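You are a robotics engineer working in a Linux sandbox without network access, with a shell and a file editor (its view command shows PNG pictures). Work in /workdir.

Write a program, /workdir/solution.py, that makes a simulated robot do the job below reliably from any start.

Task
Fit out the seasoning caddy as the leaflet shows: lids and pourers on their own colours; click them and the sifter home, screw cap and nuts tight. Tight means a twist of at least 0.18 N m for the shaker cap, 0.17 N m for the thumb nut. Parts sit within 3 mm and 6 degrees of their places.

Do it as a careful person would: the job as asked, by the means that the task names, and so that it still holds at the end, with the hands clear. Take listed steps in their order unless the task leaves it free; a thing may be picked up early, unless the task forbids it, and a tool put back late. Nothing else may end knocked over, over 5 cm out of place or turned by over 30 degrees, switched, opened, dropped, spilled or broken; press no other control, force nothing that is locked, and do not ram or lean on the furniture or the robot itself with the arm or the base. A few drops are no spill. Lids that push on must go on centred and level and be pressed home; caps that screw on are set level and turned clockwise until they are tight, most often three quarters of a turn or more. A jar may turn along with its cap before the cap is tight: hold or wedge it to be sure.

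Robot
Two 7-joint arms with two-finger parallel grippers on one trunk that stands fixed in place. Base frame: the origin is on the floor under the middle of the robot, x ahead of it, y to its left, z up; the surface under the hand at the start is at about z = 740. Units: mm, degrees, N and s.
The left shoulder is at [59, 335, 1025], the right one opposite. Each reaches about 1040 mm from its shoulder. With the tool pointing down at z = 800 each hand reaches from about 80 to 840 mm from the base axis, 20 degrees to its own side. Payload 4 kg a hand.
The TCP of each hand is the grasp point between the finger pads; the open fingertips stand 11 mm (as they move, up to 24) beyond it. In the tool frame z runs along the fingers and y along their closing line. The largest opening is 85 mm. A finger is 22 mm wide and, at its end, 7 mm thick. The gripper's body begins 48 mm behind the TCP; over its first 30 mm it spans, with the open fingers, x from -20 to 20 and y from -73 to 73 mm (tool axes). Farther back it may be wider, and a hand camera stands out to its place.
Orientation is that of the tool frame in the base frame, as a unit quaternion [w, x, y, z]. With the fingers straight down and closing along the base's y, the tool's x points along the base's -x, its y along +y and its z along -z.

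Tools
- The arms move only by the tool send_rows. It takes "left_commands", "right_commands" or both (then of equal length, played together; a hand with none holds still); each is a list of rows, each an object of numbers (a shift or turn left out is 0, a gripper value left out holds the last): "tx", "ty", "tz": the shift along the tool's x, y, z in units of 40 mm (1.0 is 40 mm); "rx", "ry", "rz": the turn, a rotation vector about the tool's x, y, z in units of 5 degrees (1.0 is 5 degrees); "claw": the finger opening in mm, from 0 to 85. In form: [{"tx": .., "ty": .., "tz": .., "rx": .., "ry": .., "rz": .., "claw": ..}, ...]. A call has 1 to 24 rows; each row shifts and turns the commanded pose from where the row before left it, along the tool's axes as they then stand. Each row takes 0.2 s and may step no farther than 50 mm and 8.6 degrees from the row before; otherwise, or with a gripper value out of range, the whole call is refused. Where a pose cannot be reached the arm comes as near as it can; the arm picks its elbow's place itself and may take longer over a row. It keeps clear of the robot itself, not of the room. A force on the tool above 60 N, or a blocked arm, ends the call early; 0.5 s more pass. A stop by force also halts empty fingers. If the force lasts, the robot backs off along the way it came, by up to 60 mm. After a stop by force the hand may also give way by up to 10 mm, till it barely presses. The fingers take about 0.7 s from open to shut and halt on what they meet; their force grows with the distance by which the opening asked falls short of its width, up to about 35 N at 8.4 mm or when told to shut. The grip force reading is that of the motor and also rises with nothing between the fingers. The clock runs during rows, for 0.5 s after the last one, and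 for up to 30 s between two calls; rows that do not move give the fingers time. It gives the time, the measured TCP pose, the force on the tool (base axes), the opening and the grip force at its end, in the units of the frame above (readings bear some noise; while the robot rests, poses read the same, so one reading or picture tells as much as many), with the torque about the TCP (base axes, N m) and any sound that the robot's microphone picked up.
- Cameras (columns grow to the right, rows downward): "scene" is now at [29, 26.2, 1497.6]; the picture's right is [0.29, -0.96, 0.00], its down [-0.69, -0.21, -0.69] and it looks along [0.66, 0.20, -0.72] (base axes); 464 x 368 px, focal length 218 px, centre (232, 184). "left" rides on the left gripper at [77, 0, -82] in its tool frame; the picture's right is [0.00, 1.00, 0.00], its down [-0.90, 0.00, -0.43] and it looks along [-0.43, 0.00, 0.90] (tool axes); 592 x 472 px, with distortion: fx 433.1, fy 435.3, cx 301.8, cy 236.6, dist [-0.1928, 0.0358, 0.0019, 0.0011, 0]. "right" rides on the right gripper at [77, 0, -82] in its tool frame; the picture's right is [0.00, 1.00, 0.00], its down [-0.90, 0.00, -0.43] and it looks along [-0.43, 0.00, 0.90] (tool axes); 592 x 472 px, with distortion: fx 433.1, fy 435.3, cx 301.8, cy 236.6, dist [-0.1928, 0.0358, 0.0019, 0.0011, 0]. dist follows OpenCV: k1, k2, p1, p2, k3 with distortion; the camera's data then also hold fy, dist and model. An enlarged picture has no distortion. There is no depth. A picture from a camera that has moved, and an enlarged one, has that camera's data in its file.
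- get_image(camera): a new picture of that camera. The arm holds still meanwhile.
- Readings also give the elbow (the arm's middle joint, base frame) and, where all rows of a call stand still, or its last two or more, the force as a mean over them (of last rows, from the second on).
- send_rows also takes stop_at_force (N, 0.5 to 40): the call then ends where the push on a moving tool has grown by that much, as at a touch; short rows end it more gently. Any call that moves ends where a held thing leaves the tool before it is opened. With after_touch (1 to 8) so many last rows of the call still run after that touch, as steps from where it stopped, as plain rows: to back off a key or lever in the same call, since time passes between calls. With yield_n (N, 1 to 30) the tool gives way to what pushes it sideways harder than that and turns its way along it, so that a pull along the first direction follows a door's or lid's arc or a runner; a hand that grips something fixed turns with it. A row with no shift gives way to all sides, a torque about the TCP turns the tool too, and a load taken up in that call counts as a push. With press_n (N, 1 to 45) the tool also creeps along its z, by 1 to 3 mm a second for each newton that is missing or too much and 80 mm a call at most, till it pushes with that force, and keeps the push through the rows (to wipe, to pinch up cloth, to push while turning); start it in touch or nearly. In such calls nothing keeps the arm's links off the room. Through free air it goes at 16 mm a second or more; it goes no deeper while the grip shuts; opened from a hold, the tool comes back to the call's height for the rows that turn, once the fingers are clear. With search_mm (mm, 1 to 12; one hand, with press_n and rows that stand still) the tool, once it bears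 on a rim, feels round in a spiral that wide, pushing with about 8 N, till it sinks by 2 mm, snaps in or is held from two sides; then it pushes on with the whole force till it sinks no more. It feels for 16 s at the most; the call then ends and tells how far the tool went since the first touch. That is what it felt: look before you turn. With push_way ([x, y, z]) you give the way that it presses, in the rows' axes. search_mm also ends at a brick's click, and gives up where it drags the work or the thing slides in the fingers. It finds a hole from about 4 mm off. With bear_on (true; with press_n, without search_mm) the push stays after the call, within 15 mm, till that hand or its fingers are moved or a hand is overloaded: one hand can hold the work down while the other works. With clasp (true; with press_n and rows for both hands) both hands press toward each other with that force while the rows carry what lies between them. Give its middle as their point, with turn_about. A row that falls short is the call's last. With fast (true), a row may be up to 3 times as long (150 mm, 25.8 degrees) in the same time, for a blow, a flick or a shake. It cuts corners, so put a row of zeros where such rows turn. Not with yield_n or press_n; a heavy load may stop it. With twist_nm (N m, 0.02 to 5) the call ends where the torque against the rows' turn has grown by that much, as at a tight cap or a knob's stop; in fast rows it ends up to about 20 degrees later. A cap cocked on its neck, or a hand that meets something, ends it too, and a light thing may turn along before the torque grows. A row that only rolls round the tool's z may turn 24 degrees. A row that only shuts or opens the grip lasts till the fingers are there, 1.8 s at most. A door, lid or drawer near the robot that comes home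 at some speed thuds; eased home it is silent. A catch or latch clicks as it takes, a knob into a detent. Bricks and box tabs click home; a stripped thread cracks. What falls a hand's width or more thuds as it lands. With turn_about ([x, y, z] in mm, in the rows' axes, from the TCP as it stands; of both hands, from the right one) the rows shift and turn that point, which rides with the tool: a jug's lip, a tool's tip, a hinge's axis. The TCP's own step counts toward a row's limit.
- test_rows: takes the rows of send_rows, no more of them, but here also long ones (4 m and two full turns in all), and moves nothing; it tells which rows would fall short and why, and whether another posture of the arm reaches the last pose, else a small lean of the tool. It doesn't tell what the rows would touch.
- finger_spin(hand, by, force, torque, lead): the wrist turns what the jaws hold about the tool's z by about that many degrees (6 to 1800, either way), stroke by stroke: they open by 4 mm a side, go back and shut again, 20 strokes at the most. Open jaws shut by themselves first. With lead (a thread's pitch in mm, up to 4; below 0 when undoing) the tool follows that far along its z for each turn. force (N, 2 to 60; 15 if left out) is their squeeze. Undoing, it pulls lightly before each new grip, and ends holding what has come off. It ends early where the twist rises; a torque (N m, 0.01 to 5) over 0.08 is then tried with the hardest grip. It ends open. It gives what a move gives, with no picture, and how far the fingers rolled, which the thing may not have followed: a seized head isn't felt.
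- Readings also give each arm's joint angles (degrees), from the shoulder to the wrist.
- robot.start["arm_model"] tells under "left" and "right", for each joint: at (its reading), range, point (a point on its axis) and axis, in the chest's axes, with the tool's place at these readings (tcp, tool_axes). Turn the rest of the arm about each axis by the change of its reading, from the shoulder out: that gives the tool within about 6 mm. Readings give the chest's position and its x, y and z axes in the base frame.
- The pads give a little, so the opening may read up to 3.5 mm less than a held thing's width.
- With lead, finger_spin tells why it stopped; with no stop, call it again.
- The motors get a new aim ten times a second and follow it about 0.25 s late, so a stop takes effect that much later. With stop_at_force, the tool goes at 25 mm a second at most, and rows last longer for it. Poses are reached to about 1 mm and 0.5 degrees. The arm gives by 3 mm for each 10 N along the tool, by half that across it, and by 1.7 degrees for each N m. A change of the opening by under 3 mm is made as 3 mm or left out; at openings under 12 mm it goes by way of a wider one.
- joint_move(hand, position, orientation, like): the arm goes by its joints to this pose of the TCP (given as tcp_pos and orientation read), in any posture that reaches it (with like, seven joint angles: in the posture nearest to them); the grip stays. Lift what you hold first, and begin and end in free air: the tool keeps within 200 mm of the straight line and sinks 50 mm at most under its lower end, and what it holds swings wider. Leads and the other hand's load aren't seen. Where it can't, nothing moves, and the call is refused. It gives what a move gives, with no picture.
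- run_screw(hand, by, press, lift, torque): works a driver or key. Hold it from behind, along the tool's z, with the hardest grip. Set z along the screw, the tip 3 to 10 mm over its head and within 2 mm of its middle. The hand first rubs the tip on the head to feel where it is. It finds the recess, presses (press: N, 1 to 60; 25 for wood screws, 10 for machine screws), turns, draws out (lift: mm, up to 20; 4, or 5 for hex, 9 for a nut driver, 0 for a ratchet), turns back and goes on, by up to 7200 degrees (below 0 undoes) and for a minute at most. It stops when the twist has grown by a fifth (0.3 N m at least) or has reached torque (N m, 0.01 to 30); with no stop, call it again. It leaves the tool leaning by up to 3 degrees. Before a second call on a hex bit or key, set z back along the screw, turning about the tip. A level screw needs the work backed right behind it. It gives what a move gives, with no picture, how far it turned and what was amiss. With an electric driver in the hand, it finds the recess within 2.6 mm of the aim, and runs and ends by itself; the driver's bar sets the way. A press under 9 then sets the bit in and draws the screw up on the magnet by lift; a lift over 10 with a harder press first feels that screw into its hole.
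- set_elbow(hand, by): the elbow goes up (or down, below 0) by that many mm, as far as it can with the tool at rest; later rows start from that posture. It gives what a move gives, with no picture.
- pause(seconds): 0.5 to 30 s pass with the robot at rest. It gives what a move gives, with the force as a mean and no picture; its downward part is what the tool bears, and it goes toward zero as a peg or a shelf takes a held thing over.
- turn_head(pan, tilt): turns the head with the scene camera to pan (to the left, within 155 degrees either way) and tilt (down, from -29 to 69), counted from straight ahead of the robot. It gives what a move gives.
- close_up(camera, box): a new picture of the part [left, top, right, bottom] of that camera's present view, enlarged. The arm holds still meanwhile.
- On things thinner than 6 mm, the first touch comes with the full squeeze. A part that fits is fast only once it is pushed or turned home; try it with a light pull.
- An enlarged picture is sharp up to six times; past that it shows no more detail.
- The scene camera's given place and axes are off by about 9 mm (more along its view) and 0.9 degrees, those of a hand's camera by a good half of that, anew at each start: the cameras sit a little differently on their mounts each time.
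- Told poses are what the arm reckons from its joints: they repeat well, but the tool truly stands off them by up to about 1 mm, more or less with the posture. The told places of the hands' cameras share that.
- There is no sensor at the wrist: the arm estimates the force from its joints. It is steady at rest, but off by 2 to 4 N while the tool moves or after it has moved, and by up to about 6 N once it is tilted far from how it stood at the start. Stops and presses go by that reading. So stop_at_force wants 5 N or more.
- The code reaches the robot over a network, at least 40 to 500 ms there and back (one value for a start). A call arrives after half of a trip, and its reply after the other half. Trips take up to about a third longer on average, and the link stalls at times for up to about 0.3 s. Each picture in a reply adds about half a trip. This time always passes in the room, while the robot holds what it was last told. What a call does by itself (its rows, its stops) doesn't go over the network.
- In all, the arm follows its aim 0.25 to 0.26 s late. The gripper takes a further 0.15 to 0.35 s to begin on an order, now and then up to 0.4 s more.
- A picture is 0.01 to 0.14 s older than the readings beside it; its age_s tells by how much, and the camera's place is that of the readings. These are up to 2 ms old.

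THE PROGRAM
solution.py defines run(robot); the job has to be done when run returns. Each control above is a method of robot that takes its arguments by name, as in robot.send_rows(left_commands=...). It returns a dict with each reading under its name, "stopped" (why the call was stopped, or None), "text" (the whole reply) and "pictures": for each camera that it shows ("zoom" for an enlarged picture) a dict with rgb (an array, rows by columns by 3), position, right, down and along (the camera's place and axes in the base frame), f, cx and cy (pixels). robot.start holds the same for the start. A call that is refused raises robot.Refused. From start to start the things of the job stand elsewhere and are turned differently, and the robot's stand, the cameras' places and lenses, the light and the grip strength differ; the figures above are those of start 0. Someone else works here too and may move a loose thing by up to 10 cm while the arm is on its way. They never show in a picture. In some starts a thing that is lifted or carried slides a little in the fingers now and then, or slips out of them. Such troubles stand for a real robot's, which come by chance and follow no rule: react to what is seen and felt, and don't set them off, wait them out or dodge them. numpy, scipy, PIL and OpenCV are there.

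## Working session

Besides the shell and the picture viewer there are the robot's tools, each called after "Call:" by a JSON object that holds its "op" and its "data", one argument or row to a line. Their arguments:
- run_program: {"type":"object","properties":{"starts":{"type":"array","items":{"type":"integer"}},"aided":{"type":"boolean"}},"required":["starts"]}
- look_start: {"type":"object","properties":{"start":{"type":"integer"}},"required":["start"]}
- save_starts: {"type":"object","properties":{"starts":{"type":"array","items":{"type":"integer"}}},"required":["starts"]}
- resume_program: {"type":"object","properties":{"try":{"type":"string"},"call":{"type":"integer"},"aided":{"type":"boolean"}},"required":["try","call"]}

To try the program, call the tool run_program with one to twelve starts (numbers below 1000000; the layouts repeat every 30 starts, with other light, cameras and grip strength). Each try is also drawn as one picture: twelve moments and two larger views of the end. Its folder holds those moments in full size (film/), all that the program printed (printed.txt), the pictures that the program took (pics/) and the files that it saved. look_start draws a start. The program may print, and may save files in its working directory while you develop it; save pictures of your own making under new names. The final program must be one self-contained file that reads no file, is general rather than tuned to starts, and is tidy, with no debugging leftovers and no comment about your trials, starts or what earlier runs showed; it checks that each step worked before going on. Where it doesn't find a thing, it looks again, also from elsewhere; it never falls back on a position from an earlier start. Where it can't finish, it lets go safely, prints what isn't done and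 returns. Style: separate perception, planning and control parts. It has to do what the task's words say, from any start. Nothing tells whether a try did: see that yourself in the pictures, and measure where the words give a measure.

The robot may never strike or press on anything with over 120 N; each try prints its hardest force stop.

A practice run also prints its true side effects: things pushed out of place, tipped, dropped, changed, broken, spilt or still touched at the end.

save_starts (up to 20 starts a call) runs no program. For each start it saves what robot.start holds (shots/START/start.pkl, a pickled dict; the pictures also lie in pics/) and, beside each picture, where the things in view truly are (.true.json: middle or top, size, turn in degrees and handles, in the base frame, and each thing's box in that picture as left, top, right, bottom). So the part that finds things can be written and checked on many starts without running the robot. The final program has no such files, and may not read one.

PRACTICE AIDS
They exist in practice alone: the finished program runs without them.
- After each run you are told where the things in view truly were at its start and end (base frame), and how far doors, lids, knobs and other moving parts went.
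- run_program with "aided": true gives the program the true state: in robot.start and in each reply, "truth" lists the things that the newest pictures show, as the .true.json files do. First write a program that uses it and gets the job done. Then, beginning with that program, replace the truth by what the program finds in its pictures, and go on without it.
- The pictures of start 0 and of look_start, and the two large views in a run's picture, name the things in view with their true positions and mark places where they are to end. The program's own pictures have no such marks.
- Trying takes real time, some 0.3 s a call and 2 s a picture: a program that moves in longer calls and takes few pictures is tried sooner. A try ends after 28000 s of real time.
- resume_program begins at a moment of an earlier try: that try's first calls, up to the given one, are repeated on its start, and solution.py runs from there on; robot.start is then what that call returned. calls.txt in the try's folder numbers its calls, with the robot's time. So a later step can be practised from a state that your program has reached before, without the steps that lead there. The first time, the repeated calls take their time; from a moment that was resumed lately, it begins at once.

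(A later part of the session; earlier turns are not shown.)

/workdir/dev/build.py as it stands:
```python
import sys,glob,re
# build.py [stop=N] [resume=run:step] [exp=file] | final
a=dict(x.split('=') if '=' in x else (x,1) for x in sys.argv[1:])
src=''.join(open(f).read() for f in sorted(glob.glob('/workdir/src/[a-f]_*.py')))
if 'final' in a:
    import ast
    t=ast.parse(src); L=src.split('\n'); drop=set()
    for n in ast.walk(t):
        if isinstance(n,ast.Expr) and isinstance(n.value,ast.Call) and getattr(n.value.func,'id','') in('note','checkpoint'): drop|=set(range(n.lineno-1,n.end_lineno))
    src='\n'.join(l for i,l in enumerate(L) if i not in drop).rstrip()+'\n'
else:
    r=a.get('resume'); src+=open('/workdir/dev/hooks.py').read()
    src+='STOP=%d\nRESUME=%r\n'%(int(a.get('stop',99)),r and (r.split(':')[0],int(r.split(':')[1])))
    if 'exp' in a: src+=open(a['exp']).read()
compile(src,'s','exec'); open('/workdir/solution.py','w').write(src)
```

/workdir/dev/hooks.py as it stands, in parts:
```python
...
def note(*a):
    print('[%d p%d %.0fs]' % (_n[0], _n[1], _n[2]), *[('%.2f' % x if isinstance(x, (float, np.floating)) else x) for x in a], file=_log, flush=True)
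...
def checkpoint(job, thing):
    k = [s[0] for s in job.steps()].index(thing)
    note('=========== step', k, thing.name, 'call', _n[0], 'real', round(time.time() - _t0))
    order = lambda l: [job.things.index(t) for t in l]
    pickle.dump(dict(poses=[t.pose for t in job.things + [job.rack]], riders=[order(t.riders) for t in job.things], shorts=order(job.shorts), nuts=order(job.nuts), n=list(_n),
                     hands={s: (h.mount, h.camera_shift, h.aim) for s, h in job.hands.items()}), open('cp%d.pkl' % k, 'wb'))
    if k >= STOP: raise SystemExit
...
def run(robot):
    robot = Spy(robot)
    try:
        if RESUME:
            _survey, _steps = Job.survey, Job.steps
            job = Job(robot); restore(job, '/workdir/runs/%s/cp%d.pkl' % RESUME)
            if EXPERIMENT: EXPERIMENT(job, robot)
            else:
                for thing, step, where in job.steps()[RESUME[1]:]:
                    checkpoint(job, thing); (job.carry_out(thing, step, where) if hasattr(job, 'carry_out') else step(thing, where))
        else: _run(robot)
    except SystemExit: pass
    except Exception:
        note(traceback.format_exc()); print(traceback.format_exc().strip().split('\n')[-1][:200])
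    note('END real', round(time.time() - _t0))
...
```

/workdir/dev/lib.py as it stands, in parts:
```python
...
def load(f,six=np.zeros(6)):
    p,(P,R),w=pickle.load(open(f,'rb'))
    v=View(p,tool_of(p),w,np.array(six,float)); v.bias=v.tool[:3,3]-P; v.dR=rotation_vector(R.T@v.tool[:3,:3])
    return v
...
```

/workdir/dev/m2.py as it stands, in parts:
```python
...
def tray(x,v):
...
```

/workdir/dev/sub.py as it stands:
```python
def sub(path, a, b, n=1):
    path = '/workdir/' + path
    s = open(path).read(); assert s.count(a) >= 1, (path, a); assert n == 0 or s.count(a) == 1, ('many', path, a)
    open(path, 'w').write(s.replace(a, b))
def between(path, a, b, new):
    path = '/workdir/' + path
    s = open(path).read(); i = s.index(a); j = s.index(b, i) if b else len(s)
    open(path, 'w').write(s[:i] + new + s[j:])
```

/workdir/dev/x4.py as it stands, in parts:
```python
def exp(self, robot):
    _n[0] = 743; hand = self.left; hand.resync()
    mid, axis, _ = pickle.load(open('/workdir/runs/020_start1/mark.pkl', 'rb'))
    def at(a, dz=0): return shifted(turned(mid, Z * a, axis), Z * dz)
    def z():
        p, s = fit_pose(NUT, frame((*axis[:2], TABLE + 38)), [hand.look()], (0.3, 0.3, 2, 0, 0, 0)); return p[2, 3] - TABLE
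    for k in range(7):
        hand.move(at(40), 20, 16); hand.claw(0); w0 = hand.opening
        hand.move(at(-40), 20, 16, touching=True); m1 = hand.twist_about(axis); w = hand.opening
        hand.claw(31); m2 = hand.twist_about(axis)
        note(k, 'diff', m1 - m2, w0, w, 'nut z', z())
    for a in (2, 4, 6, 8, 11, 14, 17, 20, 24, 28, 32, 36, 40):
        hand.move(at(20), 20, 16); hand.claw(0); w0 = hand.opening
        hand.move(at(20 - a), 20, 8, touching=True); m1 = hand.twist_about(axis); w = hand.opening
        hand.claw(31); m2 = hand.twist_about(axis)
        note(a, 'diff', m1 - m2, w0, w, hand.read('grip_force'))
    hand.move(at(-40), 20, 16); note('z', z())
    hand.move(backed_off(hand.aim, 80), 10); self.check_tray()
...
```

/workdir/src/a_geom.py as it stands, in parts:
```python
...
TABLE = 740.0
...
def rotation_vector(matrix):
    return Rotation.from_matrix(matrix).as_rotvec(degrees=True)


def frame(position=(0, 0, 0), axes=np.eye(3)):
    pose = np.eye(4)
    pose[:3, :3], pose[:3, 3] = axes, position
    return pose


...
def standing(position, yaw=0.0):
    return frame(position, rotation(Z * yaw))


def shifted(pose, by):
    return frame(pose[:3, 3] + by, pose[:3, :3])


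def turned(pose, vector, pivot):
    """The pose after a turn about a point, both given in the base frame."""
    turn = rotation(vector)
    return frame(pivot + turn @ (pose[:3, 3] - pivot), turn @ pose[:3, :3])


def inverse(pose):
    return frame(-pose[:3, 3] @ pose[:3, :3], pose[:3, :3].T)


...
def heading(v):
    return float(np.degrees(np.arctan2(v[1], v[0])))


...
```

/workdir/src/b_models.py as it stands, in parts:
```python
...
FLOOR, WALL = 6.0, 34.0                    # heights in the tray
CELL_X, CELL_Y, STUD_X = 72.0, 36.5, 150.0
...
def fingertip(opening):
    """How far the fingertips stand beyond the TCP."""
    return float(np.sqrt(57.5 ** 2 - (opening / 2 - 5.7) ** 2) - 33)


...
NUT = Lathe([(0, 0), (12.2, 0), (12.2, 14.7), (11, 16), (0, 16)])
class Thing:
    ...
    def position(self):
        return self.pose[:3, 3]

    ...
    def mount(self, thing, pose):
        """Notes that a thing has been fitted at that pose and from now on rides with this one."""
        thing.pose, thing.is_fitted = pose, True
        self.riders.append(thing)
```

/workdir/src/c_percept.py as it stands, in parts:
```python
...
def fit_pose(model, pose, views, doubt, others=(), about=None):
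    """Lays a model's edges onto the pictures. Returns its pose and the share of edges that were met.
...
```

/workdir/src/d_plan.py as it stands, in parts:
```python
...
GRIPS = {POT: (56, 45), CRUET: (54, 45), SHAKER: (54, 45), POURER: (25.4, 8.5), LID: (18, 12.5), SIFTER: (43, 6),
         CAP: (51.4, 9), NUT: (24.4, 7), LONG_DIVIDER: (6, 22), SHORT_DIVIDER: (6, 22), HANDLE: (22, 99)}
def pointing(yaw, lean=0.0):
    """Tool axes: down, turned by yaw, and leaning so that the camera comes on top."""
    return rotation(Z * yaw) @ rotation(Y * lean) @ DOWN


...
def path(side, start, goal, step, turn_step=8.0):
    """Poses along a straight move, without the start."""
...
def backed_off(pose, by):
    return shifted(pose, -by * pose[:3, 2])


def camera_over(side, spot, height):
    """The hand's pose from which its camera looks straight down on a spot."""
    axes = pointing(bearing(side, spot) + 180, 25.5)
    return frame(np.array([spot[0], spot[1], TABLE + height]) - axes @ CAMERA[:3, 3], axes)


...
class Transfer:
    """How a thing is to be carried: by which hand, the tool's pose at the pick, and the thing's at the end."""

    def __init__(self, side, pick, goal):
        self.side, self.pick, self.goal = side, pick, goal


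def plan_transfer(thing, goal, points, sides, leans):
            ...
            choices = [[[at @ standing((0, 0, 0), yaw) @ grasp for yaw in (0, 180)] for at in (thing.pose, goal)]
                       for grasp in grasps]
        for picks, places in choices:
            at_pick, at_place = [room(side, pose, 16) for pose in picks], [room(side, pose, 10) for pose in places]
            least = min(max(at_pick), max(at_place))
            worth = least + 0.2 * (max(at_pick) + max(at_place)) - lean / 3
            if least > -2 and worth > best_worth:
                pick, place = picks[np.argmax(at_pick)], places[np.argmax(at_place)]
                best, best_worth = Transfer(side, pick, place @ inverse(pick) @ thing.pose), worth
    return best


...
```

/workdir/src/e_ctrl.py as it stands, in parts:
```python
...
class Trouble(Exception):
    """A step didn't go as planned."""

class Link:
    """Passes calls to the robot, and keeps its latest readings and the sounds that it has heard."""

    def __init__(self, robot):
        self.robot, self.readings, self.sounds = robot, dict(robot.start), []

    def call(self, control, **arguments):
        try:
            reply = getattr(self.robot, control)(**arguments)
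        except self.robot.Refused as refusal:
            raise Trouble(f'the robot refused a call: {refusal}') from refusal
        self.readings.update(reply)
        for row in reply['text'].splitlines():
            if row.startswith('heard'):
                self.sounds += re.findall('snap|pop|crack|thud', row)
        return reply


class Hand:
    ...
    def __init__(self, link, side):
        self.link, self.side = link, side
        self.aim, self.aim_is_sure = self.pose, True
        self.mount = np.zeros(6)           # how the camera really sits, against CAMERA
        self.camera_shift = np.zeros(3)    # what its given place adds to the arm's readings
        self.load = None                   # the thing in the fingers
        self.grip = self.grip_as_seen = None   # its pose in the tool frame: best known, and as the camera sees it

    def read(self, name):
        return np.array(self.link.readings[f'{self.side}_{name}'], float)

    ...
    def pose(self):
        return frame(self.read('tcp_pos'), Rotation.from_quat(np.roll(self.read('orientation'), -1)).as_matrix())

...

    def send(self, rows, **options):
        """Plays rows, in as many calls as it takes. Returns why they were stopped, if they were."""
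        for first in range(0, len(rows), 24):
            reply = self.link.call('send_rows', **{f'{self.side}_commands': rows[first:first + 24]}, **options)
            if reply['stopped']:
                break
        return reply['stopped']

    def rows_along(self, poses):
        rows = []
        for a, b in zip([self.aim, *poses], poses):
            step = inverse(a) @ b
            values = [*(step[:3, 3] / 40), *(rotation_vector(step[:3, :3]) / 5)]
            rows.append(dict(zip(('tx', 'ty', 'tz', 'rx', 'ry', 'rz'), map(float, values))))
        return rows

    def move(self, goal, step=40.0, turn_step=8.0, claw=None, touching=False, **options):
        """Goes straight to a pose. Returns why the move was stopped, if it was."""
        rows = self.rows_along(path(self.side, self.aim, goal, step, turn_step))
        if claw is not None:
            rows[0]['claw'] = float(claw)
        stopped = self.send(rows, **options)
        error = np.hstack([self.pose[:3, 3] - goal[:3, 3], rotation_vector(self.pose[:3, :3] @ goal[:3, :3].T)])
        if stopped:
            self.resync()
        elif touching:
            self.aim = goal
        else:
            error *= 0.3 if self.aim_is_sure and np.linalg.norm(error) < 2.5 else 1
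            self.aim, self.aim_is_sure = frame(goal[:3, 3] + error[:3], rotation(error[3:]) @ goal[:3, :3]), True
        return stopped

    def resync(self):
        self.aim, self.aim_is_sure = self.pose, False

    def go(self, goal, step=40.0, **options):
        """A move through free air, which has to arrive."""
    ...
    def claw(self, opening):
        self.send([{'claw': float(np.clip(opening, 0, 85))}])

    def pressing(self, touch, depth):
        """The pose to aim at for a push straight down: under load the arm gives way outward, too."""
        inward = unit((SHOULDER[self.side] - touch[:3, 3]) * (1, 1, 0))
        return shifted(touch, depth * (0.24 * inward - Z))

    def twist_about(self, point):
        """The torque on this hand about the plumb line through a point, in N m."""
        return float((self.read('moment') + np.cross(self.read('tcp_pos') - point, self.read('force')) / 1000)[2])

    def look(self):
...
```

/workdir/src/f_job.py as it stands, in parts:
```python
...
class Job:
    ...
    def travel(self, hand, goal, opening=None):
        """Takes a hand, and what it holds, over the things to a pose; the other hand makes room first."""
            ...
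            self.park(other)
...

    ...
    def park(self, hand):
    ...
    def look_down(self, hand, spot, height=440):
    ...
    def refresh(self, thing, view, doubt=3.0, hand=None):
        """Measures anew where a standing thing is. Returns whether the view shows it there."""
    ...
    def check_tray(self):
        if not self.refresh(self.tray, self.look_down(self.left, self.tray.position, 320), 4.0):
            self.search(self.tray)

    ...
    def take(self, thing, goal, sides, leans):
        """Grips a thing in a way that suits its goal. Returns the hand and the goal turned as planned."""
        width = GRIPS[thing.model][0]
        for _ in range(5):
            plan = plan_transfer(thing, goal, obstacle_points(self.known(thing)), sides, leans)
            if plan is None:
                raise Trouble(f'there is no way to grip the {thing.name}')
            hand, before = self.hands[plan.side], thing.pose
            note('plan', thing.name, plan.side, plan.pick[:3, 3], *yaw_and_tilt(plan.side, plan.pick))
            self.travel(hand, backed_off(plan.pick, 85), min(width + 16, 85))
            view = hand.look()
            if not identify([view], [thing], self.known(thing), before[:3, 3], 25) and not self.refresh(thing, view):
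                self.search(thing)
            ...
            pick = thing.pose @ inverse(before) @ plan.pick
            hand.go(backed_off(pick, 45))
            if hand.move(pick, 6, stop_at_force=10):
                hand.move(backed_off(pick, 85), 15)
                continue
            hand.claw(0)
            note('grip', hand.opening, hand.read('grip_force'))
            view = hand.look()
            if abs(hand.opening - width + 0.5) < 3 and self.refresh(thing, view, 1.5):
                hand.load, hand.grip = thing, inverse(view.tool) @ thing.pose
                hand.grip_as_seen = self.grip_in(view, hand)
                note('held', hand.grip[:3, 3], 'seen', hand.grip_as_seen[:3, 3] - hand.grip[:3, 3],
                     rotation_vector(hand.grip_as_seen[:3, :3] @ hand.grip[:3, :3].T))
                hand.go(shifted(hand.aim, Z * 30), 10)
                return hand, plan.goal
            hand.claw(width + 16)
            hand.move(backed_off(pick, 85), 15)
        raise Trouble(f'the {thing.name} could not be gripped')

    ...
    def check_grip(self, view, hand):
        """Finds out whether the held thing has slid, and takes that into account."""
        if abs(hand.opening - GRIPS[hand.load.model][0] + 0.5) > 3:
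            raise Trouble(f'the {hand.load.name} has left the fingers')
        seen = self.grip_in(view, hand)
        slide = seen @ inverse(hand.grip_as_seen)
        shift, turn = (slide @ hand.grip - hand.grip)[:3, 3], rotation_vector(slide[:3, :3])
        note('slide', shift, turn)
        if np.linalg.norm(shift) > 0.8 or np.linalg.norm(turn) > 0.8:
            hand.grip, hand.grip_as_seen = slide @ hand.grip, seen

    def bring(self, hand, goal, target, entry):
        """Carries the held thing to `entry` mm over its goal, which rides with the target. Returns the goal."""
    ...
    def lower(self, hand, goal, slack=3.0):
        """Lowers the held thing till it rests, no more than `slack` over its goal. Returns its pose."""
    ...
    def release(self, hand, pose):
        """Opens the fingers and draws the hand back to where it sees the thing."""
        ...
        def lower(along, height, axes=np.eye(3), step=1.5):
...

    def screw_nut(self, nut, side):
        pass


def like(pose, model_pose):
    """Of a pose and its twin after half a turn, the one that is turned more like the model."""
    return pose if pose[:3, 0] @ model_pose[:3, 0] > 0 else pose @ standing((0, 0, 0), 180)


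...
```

```bash
cd /workdir; python3 - <<'EOF'
exec(open('/workdir/dev/sub.py').read())
sub('src/e_ctrl.py', '''    def rows_along(self, poses):
        rows = []
        for a, b in zip([self.aim, *poses], poses):
            step = inverse(a) @ b
            values = [*(step[:3, 3] / 40), *(rotation_vector(step[:3, :3]) / 5)]
            rows.append(dict(zip(('tx', 'ty', 'tz', 'rx', 'ry', 'rz'), map(float, values))))
        return rows

''', '')
sub('src/e_ctrl.py', '''class Link:''', '''def rows_along(poses):
    """The rows that lead from the first of the poses through the others."""
    steps = [inverse(a) @ b for a, b in zip(poses, poses[1:])]
    values = [[*(step[:3, 3] / 40), *(rotation_vector(step[:3, :3]) / 5)] for step in steps]
    return [dict(zip(('tx', 'ty', 'tz', 'rx', 'ry', 'rz'), map(float, row))) for row in values]


class Link:''')
sub('src/e_ctrl.py', "self.rows_along(path(self.side, self.aim, goal, step, turn_step))", "rows_along([self.aim, *path(self.side, self.aim, goal, step, turn_step)])")
sub('src/e_ctrl.py', '''    def pressing(''', '''    def ratchet(self, axis, angle, shut, opened):
        """One clockwise stroke about the plumb line through `axis`: shut, turn, open and come back."""
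        arc = [shifted(turned(self.aim, -Z * angle * k, axis), -Z * k) for k in np.linspace(0, 1, 6)]
        stopped = self.send([{'claw': shut}, *rows_along(arc), {'claw': opened}, *rows_along(arc[::-1])])
        if stopped:
            self.resync()
            raise Trouble(f'the {self.side} hand was stopped: {stopped}')

    def pressing(''')
sub('src/e_ctrl.py', "        self.grip = self.grip_as_seen = None", "        self.plan = None                   # how it is being carried\n        self.grip = self.grip_as_seen = None")

sub('src/d_plan.py', '''    """How a thing is to be carried: by which hand, the tool's pose at the pick, and the thing's at the end."""

    def __init__(self, side, pick, goal):
        self.side, self.pick, self.goal = side, pick, goal
''', '''    """How a thing is to be carried: by which hand, the tool's pose at the pick, and its turn against the goal."""

    def __init__(self, side, pick, turn):
        self.side, self.pick, self.turn = side, pick, turn
''')
sub('src/d_plan.py', "Transfer(side, pick, place @ inverse(pick) @ thing.pose)", "Transfer(side, pick, inverse(goal) @ place @ inverse(pick) @ thing.pose)")
sub('src/f_job.py', '''        width = GRIPS[thing.model][0]
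        for _ in range(5):
''', '''        for hand in self.hands.values():
            if hand.load is thing:
                return hand, goal @ hand.plan.turn
        width = GRIPS[thing.model][0]
        for _ in range(5):
''')
sub('src/f_job.py', "                hand.load, hand.grip = thing, inverse(view.tool) @ thing.pose\n", "                hand.load, hand.plan, hand.grip = thing, plan, inverse(view.tool) @ thing.pose\n                plan.pick = pick\n")
sub('src/f_job.py', "                return hand, plan.goal\n", "                return hand, goal @ plan.turn\n")
between('src/f_job.py', "    def screw_nut(", "def like(", '''    def screw_nut(self, nut, end):
        hand = self.left
        if not nut.is_fitted:
            self.check_tray()
            hand, goal = self.take(nut, self.tray.pose @ frame((end * STUD_X, 0, 43)), ['left'], (0, 5, 10, 15))
            rest = self.lower(hand, self.bring(hand, goal, self.tray, 10))
            self.release(hand, rest)
            self.tray.mount(nut, rest)
        axes = pointing(heading(-end * self.tray.pose[:3, 0]), -10)
        middle = frame(np.array([*nut.position[:2], TABLE + 46]) - axes[:, 2] * fingertip(24.4), axes)
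        self.travel(hand, backed_off(middle, 80), 32)
        hand.go(middle, 6, stop_at_force=10)
        for _ in range(3):
            self.run_nut_down(nut, turned(middle, Z * 40, nut.position))
            if self.nut_twist(nut, turned(middle, Z * 15, nut.position)) > 0.25:
                hand.go(backed_off(hand.aim, 80), 10)
                return
        raise Trouble('a thumb nut did not get tight')

    def run_nut_down(self, nut, start):
        """Turns a nut with a light squeeze, which slips before the tray would turn, till it sinks no more."""
        hand, heights = self.left, []
        for _ in range(14):
            hand.go(start, 4)
            for _ in range(3):
                hand.ratchet(nut.position, 80, 22.0, 31.0)
            nut.pose, support = fit_pose(NUT, nut.pose, [hand.look()], (0.3, 0.3, 1.5, 0, 0, 0))
            heights.append(nut.position[2] - TABLE - WALL)
            note('nut', nut.position - self.tray.position, support, hand.read('force'))
            if len(heights) > 1 and heights[-2] - heights[-1] < 0.3 and heights[-1] < 5:
                return

    def nut_twist(self, nut, start):
        """Winds a nut up more and more. The twist is what the hand's torque drops by as the fingers open."""
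        hand, twist = self.left, 0.0
        for angle in range(6, 31, 3):
            hand.go(start, 4)
            hand.claw(0)
            hand.move(turned(start, -Z * angle, nut.position), touching=True)
            wound = hand.twist_about(nut.position)
            hand.claw(31)
            twist = wound - hand.twist_about(nut.position)
            note('nut twist', angle, twist)
            if twist > 0.25:
                break
        return twist

    # ---------------------------------------------------------------- setbacks

    def carry_out(self, thing, step, where):
        """Does a step, and tries it again after a setback."""
        for tries_left in (3, 2, 1, 0):
            try:
                return step(thing, where)
            except Trouble as trouble:
                note('TROUBLE', trouble)
                if not tries_left:
                    raise
                print(f'Setback: {trouble}. Trying again.')
                self.draw_back()
                self.check_tray()

    def draw_back(self):
        """Takes both hands up and out of the work; a thing that is still held stays in the fingers."""
        for hand in self.hands.values():
            hand.resync()
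            if hand.load and not hand.holds(hand.load):
                hand.load.pose = standing((*hand.aim[:2, 3], hand.load.base))
                hand.load = None
            if not hand.load and hand.read('grip_force') > 10:
                hand.claw(hand.opening + 10)
            if hand.aim[2, 3] < TABLE + 200:
                hand.move(shifted(hand.aim, Z * 60) if hand.load else backed_off(hand.aim, 70), 8)


''')
sub('src/e_ctrl.py', '''    def send(self''', '''    def holds(self, thing):
        return abs(self.opening - GRIPS[thing.model][0] + 0.5) < 3

    def send(self''')
sub('src/f_job.py', "abs(hand.opening - width + 0.5) < 3 and", "hand.holds(thing) and")
sub('src/f_job.py', "if abs(hand.opening - GRIPS[hand.load.model][0] + 0.5) > 3:", "if not hand.holds(hand.load):")
sub('src/f_job.py', "        step(thing, where)\n", "        job.carry_out(thing, step, where)\n    checkpoint(job, None)\n    job.look_down(job.left, job.tray.position, 330)\n    job.park(job.left)\n")
sub('src/f_job.py', '''        if not self.refresh(self.tray, self.look_down(self.left, self.tray.position, 320), 4.0):
''', '''        hand = self.left
        self.travel(hand, camera_over('left', self.tray.position, 420 if hand.load else 320), None if hand.load else 85)
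        if not self.refresh(self.tray, hand.look(), 4.0, hand):
''')
sub('dev/hooks.py', "    k = [s[0] for s in job.steps()].index(thing)\n    note('=========== step', k, thing.name,", "    k = [s[0] for s in job.steps()].index(thing) if thing else 19\n    note('=========== step', k, thing and thing.name,")
EOF
python3 dev/build.py
```

```text
(no output)
```

Call:
{"op": "run_program", "data": {
  "starts": [0,2,3,4,5,6,7,8]
}}

```text
start 0: the program ran to its end; ended at 1252 s after 714 calls; force stops 0; side effects: none; picture: runs/023_start0/film.png
truly, at the start (base frame, mm): caddy tray middle [569.0, 213.0, 764.0], turned -77.0 degrees; long divider middle [667.0, 448.0, 767.0], turned -10.0 degrees; short divider middle [674.0, 489.0, 767.0], turned -10.0 degrees; short divider middle [681.0, 530.0, 767.0], turned -10.0 degrees; salt pot middle [760.0, -166.0, 772.0], turned -76.0 degrees; sugar pot middle [672.0, -22.0, 772.0], turned -107.0 degrees; pepper pot middle [667.0, -162.0, 772.0], turned -92.0 degrees; soy cruet middle [894.0, -70.0, 785.0], turned -65.0 degrees; vinegar cruet middle [792.0, -46.0, 785.0], turned -69.0 degrees; chilli shaker middle [855.0, -211.0, 780.0], turned -56.0 degrees; carrying handle middle [770.0, 208.0, 801.0], turned -92.0 degrees; pot lid middle [589.0, -120.0, 753.0], turned -82.0 degrees; pot lid middle [609.0, -255.0, 753.0], turned -69.0 degrees; pot lid middle [590.0, -25.0, 753.0], turned -85.0 degrees; pourer middle [529.0, -40.0, 755.0], turned -84.0 degrees; pourer middle [455.0, -93.0, 755.0], turned -104.0 degrees
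truly, at the end (base frame, mm): caddy tray middle [571.0, 223.0, 764.0], turned -76.0 degrees; long divider middle [572.0, 223.0, 767.0], turned -76.0 degrees; short divider middle [563.0, 258.0, 767.0], turned 14.0 degrees; short divider middle [580.0, 188.0, 767.0], turned 14.0 degrees; salt pot middle [521.0, 279.0, 778.0], turned -15.0 degrees; sugar pot middle [537.0, 214.0, 778.0], turned -108.0 degrees; pepper pot middle [553.0, 144.0, 778.0], turned -52.0 degrees; soy cruet middle [589.0, 302.0, 791.0], turned -34.0 degrees; vinegar cruet middle [607.0, 233.0, 791.0], turned -37.0 degrees; chilli shaker middle [623.0, 161.0, 786.0], turned -69.0 degrees; carrying handle middle [572.0, 223.0, 835.0], turned -76.0 degrees; pot lid middle [521.0, 279.0, 818.0], turned -53.0 degrees; pot lid middle [537.0, 215.0, 818.0], turned -29.0 degrees; pot lid middle [553.0, 144.0, 818.0], turned -75.0 degrees; pourer middle [589.0, 302.0, 843.0], turned -63.0 degrees; pourer middle [607.0, 233.0, 843.0], turned -63.0 degrees
Setback: the left hand was stopped: stopped in row 3 (left hand): the held thing left the tool; the commanded pose is now the measured one. Trying again.

start 2: the program ran to its end; ended at 1322 s after 689 calls; force stops 0; side effects: none; picture: runs/023_start2/film.png
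truly, at the start (base frame, mm): caddy tray middle [613.0, 217.0, 764.0], turned -87.0 degrees; long divider middle [578.0, 445.0, 767.0], turned 8.0 degrees; short divider middle [573.0, 487.0, 767.0], turned 8.0 degrees; short divider middle [567.0, 529.0, 767.0], turned 8.0 degrees; salt pot middle [667.0, -221.0, 772.0], turned -90.0 degrees; sugar pot middle [710.0, -2.0, 772.0], turned -108.0 degrees; pepper pot middle [674.0, -100.0, 772.0], turned -111.0 degrees; soy cruet middle [772.0, -123.0, 785.0], turned -87.0 degrees; vinegar cruet middle [813.0, -43.0, 785.0], turned -111.0 degrees; chilli shaker middle [770.0, -236.0, 780.0], turned -109.0 degrees; carrying handle middle [781.0, 190.0, 801.0], turned -92.0 degrees; pot lid middle [582.0, -114.0, 753.0], turned -96.0 degrees; pot lid middle [571.0, -227.0, 753.0], turned -91.0 degrees; pot lid middle [623.0, -5.0, 753.0], turned -100.0 degrees; pourer middle [532.0, -11.0, 755.0], turned -65.0 degrees; pourer middle [472.0, -62.0, 755.0], turned -52.0 degrees
truly, at the end (base frame, mm): caddy tray middle [618.0, 221.0, 764.0], turned -86.0 degrees; long divider middle [619.0, 222.0, 767.0], turned -87.0 degrees; short divider middle [617.0, 258.0, 767.0], turned 3.0 degrees; short divider middle [621.0, 185.0, 767.0], turned 3.0 degrees; salt pot middle [578.0, 291.0, 778.0], turned -89.0 degrees; sugar pot middle [583.0, 219.0, 778.0], turned -119.0 degrees; pepper pot middle [585.0, 146.0, 778.0], turned -82.0 degrees; soy cruet middle [651.0, 295.0, 791.0], turned -97.0 degrees; vinegar cruet middle [653.0, 225.0, 791.0], turned -83.0 degrees; chilli shaker middle [656.0, 151.0, 786.0], turned -129.0 degrees; carrying handle middle [619.0, 222.0, 835.0], turned -87.0 degrees; pot lid middle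 [578.0, 291.0, 818.0], turned -56.0 degrees; pot lid middle [583.0, 219.0, 818.0], turned -47.0 degrees; pot lid middle [585.0, 146.0, 817.0], turned -96.0 degrees; pourer middle [651.0, 295.0, 843.0], turned -6.0 degrees; pourer middle [653.0, 225.0, 843.0], turned -22.0 degrees

start 3: the program ran to its end; ended at 291 s after 196 calls; force stops 0; side effects: caddy cross1 is still touched; shaker is still touched; picture: runs/023_start3/film.png
truly, at the start (base frame, mm): caddy tray middle [578.0, 203.0, 764.0], turned -96.0 degrees; long divider middle [571.0, 441.0, 767.0], turned -23.0 degrees; short divider middle [588.0, 479.0, 767.0], turned -23.0 degrees; short divider middle [604.0, 518.0, 767.0], turned -23.0 degrees; salt pot middle [704.0, -239.0, 772.0], turned -92.0 degrees; sugar pot middle [662.0, -44.0, 772.0], turned -90.0 degrees; pepper pot middle [716.0, -149.0, 772.0], turned -88.0 degrees; soy cruet middle [828.0, -124.0, 785.0], turned -90.0 degrees; vinegar cruet middle [767.0, -17.0, 785.0], turned -86.0 degrees; chilli shaker middle [787.0, -255.0, 780.0], turned -122.0 degrees; carrying handle middle [759.0, 220.0, 801.0], turned -94.0 degrees; pot lid middle [576.0, -120.0, 753.0], turned -77.0 degrees; pot lid middle [620.0, -249.0, 753.0], turned -69.0 degrees; pot lid middle [581.0, -34.0, 753.0], turned -91.0 degrees; pourer middle [447.0, -50.0, 755.0], turned -93.0 degrees; pourer middle [509.0, -113.0, 755.0], turned -114.0 degrees
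truly, at the end (base frame, mm): caddy tray middle [579.0, 206.0, 764.0], turned -96.0 degrees; long divider middle [582.0, 203.0, 781.0], turned -95.0 degrees; short divider middle [589.0, 242.0, 796.0], turned -1.0 degrees; short divider middle [578.0, 168.0, 785.0], turned 2.0 degrees; salt pot middle [704.0, -239.0, 772.0], turned -92.0 degrees; sugar pot middle [662.0, -44.0, 772.0], turned -90.0 degrees; pepper pot middle [716.0, -149.0, 772.0], turned -88.0 degrees; soy cruet middle [622.0, 278.0, 791.0], turned -68.0 degrees; vinegar cruet middle [615.0, 203.0, 791.0], turned -66.0 degrees; chilli shaker middle [610.0, 133.0, 793.0], turned -102.0 degrees; carrying handle middle [759.0, 220.0, 801.0], turned -94.0 degrees; pot lid middle [576.0, -120.0, 753.0], turned -77.0 degrees; pot lid middle [620.0, -249.0, 753.0], turned -69.0 degrees; pot lid middle [581.0, -34.0, 753.0], turned -91.0 degrees; pourer middle [447.0, -50.0, 755.0], turned -93.0 degrees; pourer middle [509.0, -113.0, 755.0], turned -114.0 degrees
Setback: the shaker did not go down. Trying again.
Setback: the shaker did not go down. Trying again.
Setback: the shaker did not go down. Trying again.
<run_path>.Trouble: the shaker did not go down

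start 4: the program ran to its end; ended at 427 s after 252 calls; force stops 0; side effects: none; picture: runs/023_start4/film.png
truly, at the start (base frame, mm): caddy tray middle [590.0, 195.0, 764.0], turned -95.0 degrees; long divider middle [556.0, 448.0, 767.0], turned -30.0 degrees; short divider middle [577.0, 484.0, 767.0], turned -30.0 degrees; short divider middle [598.0, 521.0, 767.0], turned -30.0 degrees; salt pot middle [682.0, -205.0, 772.0], turned -108.0 degrees; sugar pot middle [685.0, -42.0, 772.0], turned -68.0 degrees; pepper pot middle [680.0, -123.0, 772.0], turned -90.0 degrees; soy cruet middle [856.0, -62.0, 785.0], turned -91.0 degrees; vinegar cruet middle [774.0, -53.0, 785.0], turned -66.0 degrees; chilli shaker middle [781.0, -206.0, 780.0], turned -65.0 degrees; carrying handle middle [730.0, 207.0, 801.0], turned -96.0 degrees; pot lid middle [603.0, -119.0, 753.0], turned -94.0 degrees; pot lid middle [586.0, -241.0, 753.0], turned -105.0 degrees; pot lid middle [582.0, -30.0, 753.0], turned -83.0 degrees; pourer middle [460.0, -58.0, 755.0], turned -66.0 degrees; pourer middle [467.0, -118.0, 755.0], turned -63.0 degrees
truly, at the end (base frame, mm): caddy tray middle [587.0, 195.0, 764.0], turned -95.0 degrees; long divider middle [587.0, 194.0, 767.0], turned -95.0 degrees; short divider middle [591.0, 230.0, 767.0], turned -5.0 degrees; short divider middle [585.0, 158.0, 767.0], turned -5.0 degrees; salt pot middle [682.0, -205.0, 772.0], turned -108.0 degrees; sugar pot middle [685.0, -42.0, 772.0], turned -68.0 degrees; pepper pot middle [680.0, -123.0, 772.0], turned -90.0 degrees; soy cruet middle [628.0, 265.0, 791.0], turned -60.0 degrees; vinegar cruet middle [623.0, 193.0, 791.0], turned -45.0 degrees; chilli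 shaker middle [804.0, -101.0, 767.0], turned -55.0 degrees; carrying handle middle [730.0, 207.0, 801.0], turned -96.0 degrees; pot lid middle [603.0, -119.0, 753.0], turned -94.0 degrees; pot lid middle [586.0, -241.0, 753.0], turned -105.0 degrees; pot lid middle [582.0, -30.0, 753.0], turned -83.0 degrees; pourer middle [460.0, -58.0, 755.0], turned -66.0 degrees; pourer middle [467.0, -118.0, 755.0], turned -63.0 degrees
Setback: the right hand was stopped: stopped in row 7 (right hand): the held thing left the tool; the commanded pose is now the measured one. Trying again.
Setback: the shaker was not found. Trying again.
Setback: the shaker was not found. Trying again.
<run_path>.Trouble: the shaker was not found

start 5: the program ran to its end; ended at 1216 s after 773 calls; force stops 0; side effects: none; picture: runs/023_start5/film.png
truly, at the start (base frame, mm): caddy tray middle [601.0, 219.0, 764.0], turned -97.0 degrees; long divider middle [587.0, 448.0, 767.0], turned -14.0 degrees; short divider middle [597.0, 489.0, 767.0], turned -14.0 degrees; short divider middle [607.0, 530.0, 767.0], turned -14.0 degrees; salt pot middle [671.0, -252.0, 772.0], turned -78.0 degrees; sugar pot middle [669.0, -8.0, 772.0], turned -101.0 degrees; pepper pot middle [678.0, -125.0, 772.0], turned -117.0 degrees; soy cruet middle [771.0, -177.0, 785.0], turned -62.0 degrees; vinegar cruet middle [806.0, 17.0, 785.0], turned -55.0 degrees; chilli shaker middle [899.0, -192.0, 780.0], turned -96.0 degrees; carrying handle middle [763.0, 247.0, 801.0], turned -94.0 degrees; pot lid middle [588.0, -116.0, 753.0], turned -97.0 degrees; pot lid middle [579.0, -256.0, 753.0], turned -97.0 degrees; pot lid middle [578.0, -37.0, 753.0], turned -90.0 degrees;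 pourer middle [498.0, -22.0, 755.0], turned -93.0 degrees; pourer middle [508.0, -82.0, 755.0], turned -115.0 degrees
truly, at the end (base frame, mm): caddy tray middle [599.0, 221.0, 764.0], turned -97.0 degrees; long divider middle [600.0, 220.0, 767.0], turned -97.0 degrees; short divider middle [604.0, 256.0, 767.0], turned -7.0 degrees; short divider middle [595.0, 185.0, 767.0], turned -7.0 degrees; salt pot middle [571.0, 295.0, 778.0], turned -38.0 degrees; sugar pot middle [564.0, 225.0, 778.0], turned -126.0 degrees; pepper pot middle [556.0, 153.0, 778.0], turned -95.0 degrees; soy cruet middle [645.0, 288.0, 791.0], turned -71.0 degrees; vinegar cruet middle [637.0, 216.0, 791.0], turned -5.0 degrees; chilli shaker middle [627.0, 143.0, 786.0], turned -124.0 degrees; carrying handle middle [600.0, 221.0, 835.0], turned -97.0 degrees; pot lid middle [571.0, 294.0, 818.0], turned -58.0 degrees; pot lid middle [564.0, 225.0, 817.0], turned -57.0 degrees; pot lid middle [556.0, 153.0, 818.0], turned -70.0 degrees; pourer middle [645.0, 288.0, 843.0], turned -53.0 degrees; pourer middle [637.0, 216.0, 843.0], turned -85.0 degrees
Setback: the left hand was stopped: stopped in row 7 (left hand): the held thing left the tool; the commanded pose is now the measured one. Trying again.
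Setback: the right hand was stopped: stopped in row 4 (right hand): the held thing left the tool; the commanded pose is now the measured one. Trying again.
Setback: the thumb nut did not go down. Trying again.

start 6: the program ran to its end; ended at 589 s after 353 calls; force stops 0; side effects: pot salt is still touched; picture: runs/023_start6/film.png
truly, at the start (base frame, mm): caddy tray middle [605.0, 210.0, 764.0], turned -88.0 degrees; long divider middle [630.0, 442.0, 767.0], turned 14.0 degrees; short divider middle [620.0, 483.0, 767.0], turned 14.0 degrees; short divider middle [610.0, 523.0, 767.0], turned 14.0 degrees; salt pot middle [766.0, -220.0, 772.0], turned -124.0 degrees; sugar pot middle [689.0, -21.0, 772.0], turned -99.0 degrees; pepper pot middle [663.0, -133.0, 772.0], turned -90.0 degrees; soy cruet middle [761.0, -127.0, 785.0], turned -85.0 degrees; vinegar cruet middle [813.0, -41.0, 785.0], turned -88.0 degrees; chilli shaker middle [858.0, -123.0, 780.0], turned -122.0 degrees; carrying handle middle [762.0, 183.0, 801.0], turned -86.0 degrees; pot lid middle [579.0, -129.0, 753.0], turned -79.0 degrees; pot lid middle [677.0, -250.0, 753.0], turned -99.0 degrees; pot lid middle [575.0, -16.0, 753.0], turned -94.0 degrees; pourer middle [450.0, 13.0, 755.0], turned -71.0 degrees; pourer middle [486.0, -64.0, 755.0], turned -107.0 degrees
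truly, at the end (base frame, mm): caddy tray middle [610.0, 216.0, 764.0], turned -87.0 degrees; long divider middle [611.0, 215.0, 767.0], turned -87.0 degrees; short divider middle [609.0, 251.0, 767.0], turned 3.0 degrees; short divider middle [612.0, 180.0, 767.0], turned 3.0 degrees; salt pot middle [587.0, 258.0, 869.0], turned -82.0 degrees; sugar pot middle [689.0, -21.0, 772.0], turned -99.0 degrees; pepper pot middle [663.0, -133.0, 772.0], turned -90.0 degrees; soy cruet middle [644.0, 290.0, 791.0], turned 176.0 degrees; vinegar cruet middle [648.0, 217.0, 791.0], turned -66.0 degrees; chilli shaker middle [649.0, 143.0, 786.0], turned -149.0 degrees; carrying handle middle [762.0, 183.0, 801.0], turned -86.0 degrees; pot lid middle [579.0, -129.0, 753.0], turned -79.0 degrees; pot lid middle [575.0, -16.0, 753.0], turned -94.0 degrees; pourer middle [644.0, 290.0, 843.0], turned -39.0 degrees; pourer middle [648.0, 217.0, 843.0], turned -76.0 degrees; shaker cap middle [649.0, 143.0, 825.0], turned 158.0 degrees
Setback: the left hand fell short of its goal. Trying again.
Setback: the blue pot did not go down. Trying again.
<run_path>.Trouble: the left hand fell short of its goal

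start 7: the program ran to its end; ended at 324 s after 226 calls; force stops 0; side effects: pourer soy is still touched; picture: runs/023_start7/film.png
truly, at the start (base frame, mm): caddy tray middle [616.0, 196.0, 764.0], turned -95.0 degrees; long divider middle [584.0, 431.0, 767.0], turned -15.0 degrees; short divider middle [594.0, 472.0, 767.0], turned -15.0 degrees; short divider middle [605.0, 513.0, 767.0], turned -15.0 degrees; salt pot middle [674.0, -202.0, 772.0], turned -92.0 degrees; sugar pot middle [675.0, -45.0, 772.0], turned -97.0 degrees; pepper pot middle [680.0, -123.0, 772.0], turned -90.0 degrees; soy cruet middle [768.0, -106.0, 785.0], turned -91.0 degrees; vinegar cruet middle [771.0, -22.0, 785.0], turned -75.0 degrees; chilli shaker middle [784.0, -247.0, 780.0], turned -113.0 degrees; carrying handle middle [779.0, 235.0, 801.0], turned -92.0 degrees; pot lid middle [597.0, -111.0, 753.0], turned -88.0 degrees; pot lid middle [577.0, -227.0, 753.0], turned -73.0 degrees; pot lid middle [588.0, -30.0, 753.0], turned -76.0 degrees; pourer middle [449.0, 88.0, 755.0], turned -75.0 degrees; pourer middle [469.0, -20.0, 755.0], turned -69.0 degrees
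truly, at the end (base frame, mm): caddy tray middle [611.0, 199.0, 764.0], turned -95.0 degrees; long divider middle [612.0, 199.0, 767.0], turned -95.0 degrees; short divider middle [615.0, 235.0, 767.0], turned -5.0 degrees; short divider middle [609.0, 163.0, 767.0], turned -5.0 degrees; salt pot middle [674.0, -202.0, 772.0], turned -92.0 degrees; sugar pot middle [675.0, -45.0, 772.0], turned -97.0 degrees; pepper pot middle [680.0, -123.0, 772.0], turned -90.0 degrees; soy cruet middle [648.0, 270.0, 791.0], turned -71.0 degrees; vinegar cruet middle [647.0, 195.0, 791.0], turned -56.0 degrees; chilli shaker middle [643.0, 124.0, 786.0], turned -94.0 degrees; carrying handle middle [779.0, 235.0, 801.0], turned -92.0 degrees; pot lid middle [597.0, -111.0, 753.0], turned -88.0 degrees; pot lid middle [577.0, -227.0, 753.0], turned -73.0 degrees; pot lid middle [588.0, -30.0, 753.0], turned -76.0 degrees; pourer middle [647.0, 270.0, 844.0], turned -55.0 degrees; pourer middle [469.0, -20.0, 755.0], turned -69.0 degrees
Setback: the black pourer did not go down. Trying again.
Setback: the black pourer did not go down. Trying again.
Setback: the black pourer did not go down. Trying again.
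<run_path>.Trouble: the black pourer did not go down

start 8: the program ran to its end; ended at 172 s after 98 calls; force stops 0; side effects: none; picture: runs/023_start8/film.png
truly, at the start (base frame, mm): caddy tray middle [561.0, 212.0, 764.0], turned -98.0 degrees; long divider middle [707.0, 441.0, 767.0], turned 9.0 degrees; short divider middle [701.0, 482.0, 767.0], turned 9.0 degrees; short divider middle [694.0, 524.0, 767.0], turned 9.0 degrees; salt pot middle [686.0, -201.0, 772.0], turned -97.0 degrees; sugar pot middle [677.0, -14.0, 772.0], turned -85.0 degrees; pepper pot middle [713.0, -118.0, 772.0], turned -75.0 degrees; soy cruet middle [815.0, -116.0, 785.0], turned -80.0 degrees; vinegar cruet middle [760.0, 1.0, 785.0], turned -88.0 degrees; chilli shaker middle [769.0, -219.0, 780.0], turned -83.0 degrees; carrying handle middle [736.0, 214.0, 801.0], turned -81.0 degrees; pot lid middle [612.0, -122.0, 753.0], turned -83.0 degrees; pot lid middle [590.0, -230.0, 753.0], turned -76.0 degrees; pot lid middle [596.0, -24.0, 753.0], turned -81.0 degrees; pourer middle [518.0, -14.0, 755.0], turned -69.0 degrees; pourer middle [508.0, -99.0, 755.0], turned -60.0 degrees
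truly, at the end (base frame, mm): caddy tray middle [562.0, 210.0, 764.0], turned -98.0 degrees; long divider middle [562.0, 210.0, 767.0], turned -98.0 degrees; short divider middle [567.0, 245.0, 767.0], turned -7.0 degrees; short divider middle [693.0, 523.0, 767.0], turned 9.0 degrees; salt pot middle [686.0, -201.0, 772.0], turned -97.0 degrees; sugar pot middle [677.0, -14.0, 772.0], turned -85.0 degrees; pepper pot middle [713.0, -118.0, 772.0], turned -75.0 degrees; soy cruet middle [815.0, -116.0, 785.0], turned -80.0 degrees; vinegar cruet middle [760.0, 1.0, 785.0], turned -88.0 degrees; chilli shaker middle [769.0, -219.0, 780.0], turned -83.0 degrees; carrying handle middle [736.0, 214.0, 801.0], turned -81.0 degrees; pot lid middle [612.0, -122.0, 753.0], turned -83.0 degrees; pot lid middle [590.0, -230.0, 753.0], turned -76.0 degrees; pot lid middle [596.0, -24.0, 753.0], turned -81.0 degrees; pourer middle [518.0, -14.0, 755.0], turned -69.0 degrees; pourer middle [508.0, -99.0, 755.0], turned -60.0 degrees
Setback: the left hand was stopped: stopped in row 1 (left hand): the held thing left the tool; the commanded pose is now the measured one. Trying again.
Setback: there is no way to grip the short divider. Trying again.
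Setback: there is no way to grip the short divider. Trying again.
<run_path>.Trouble: there is no way to grip the short divider
```

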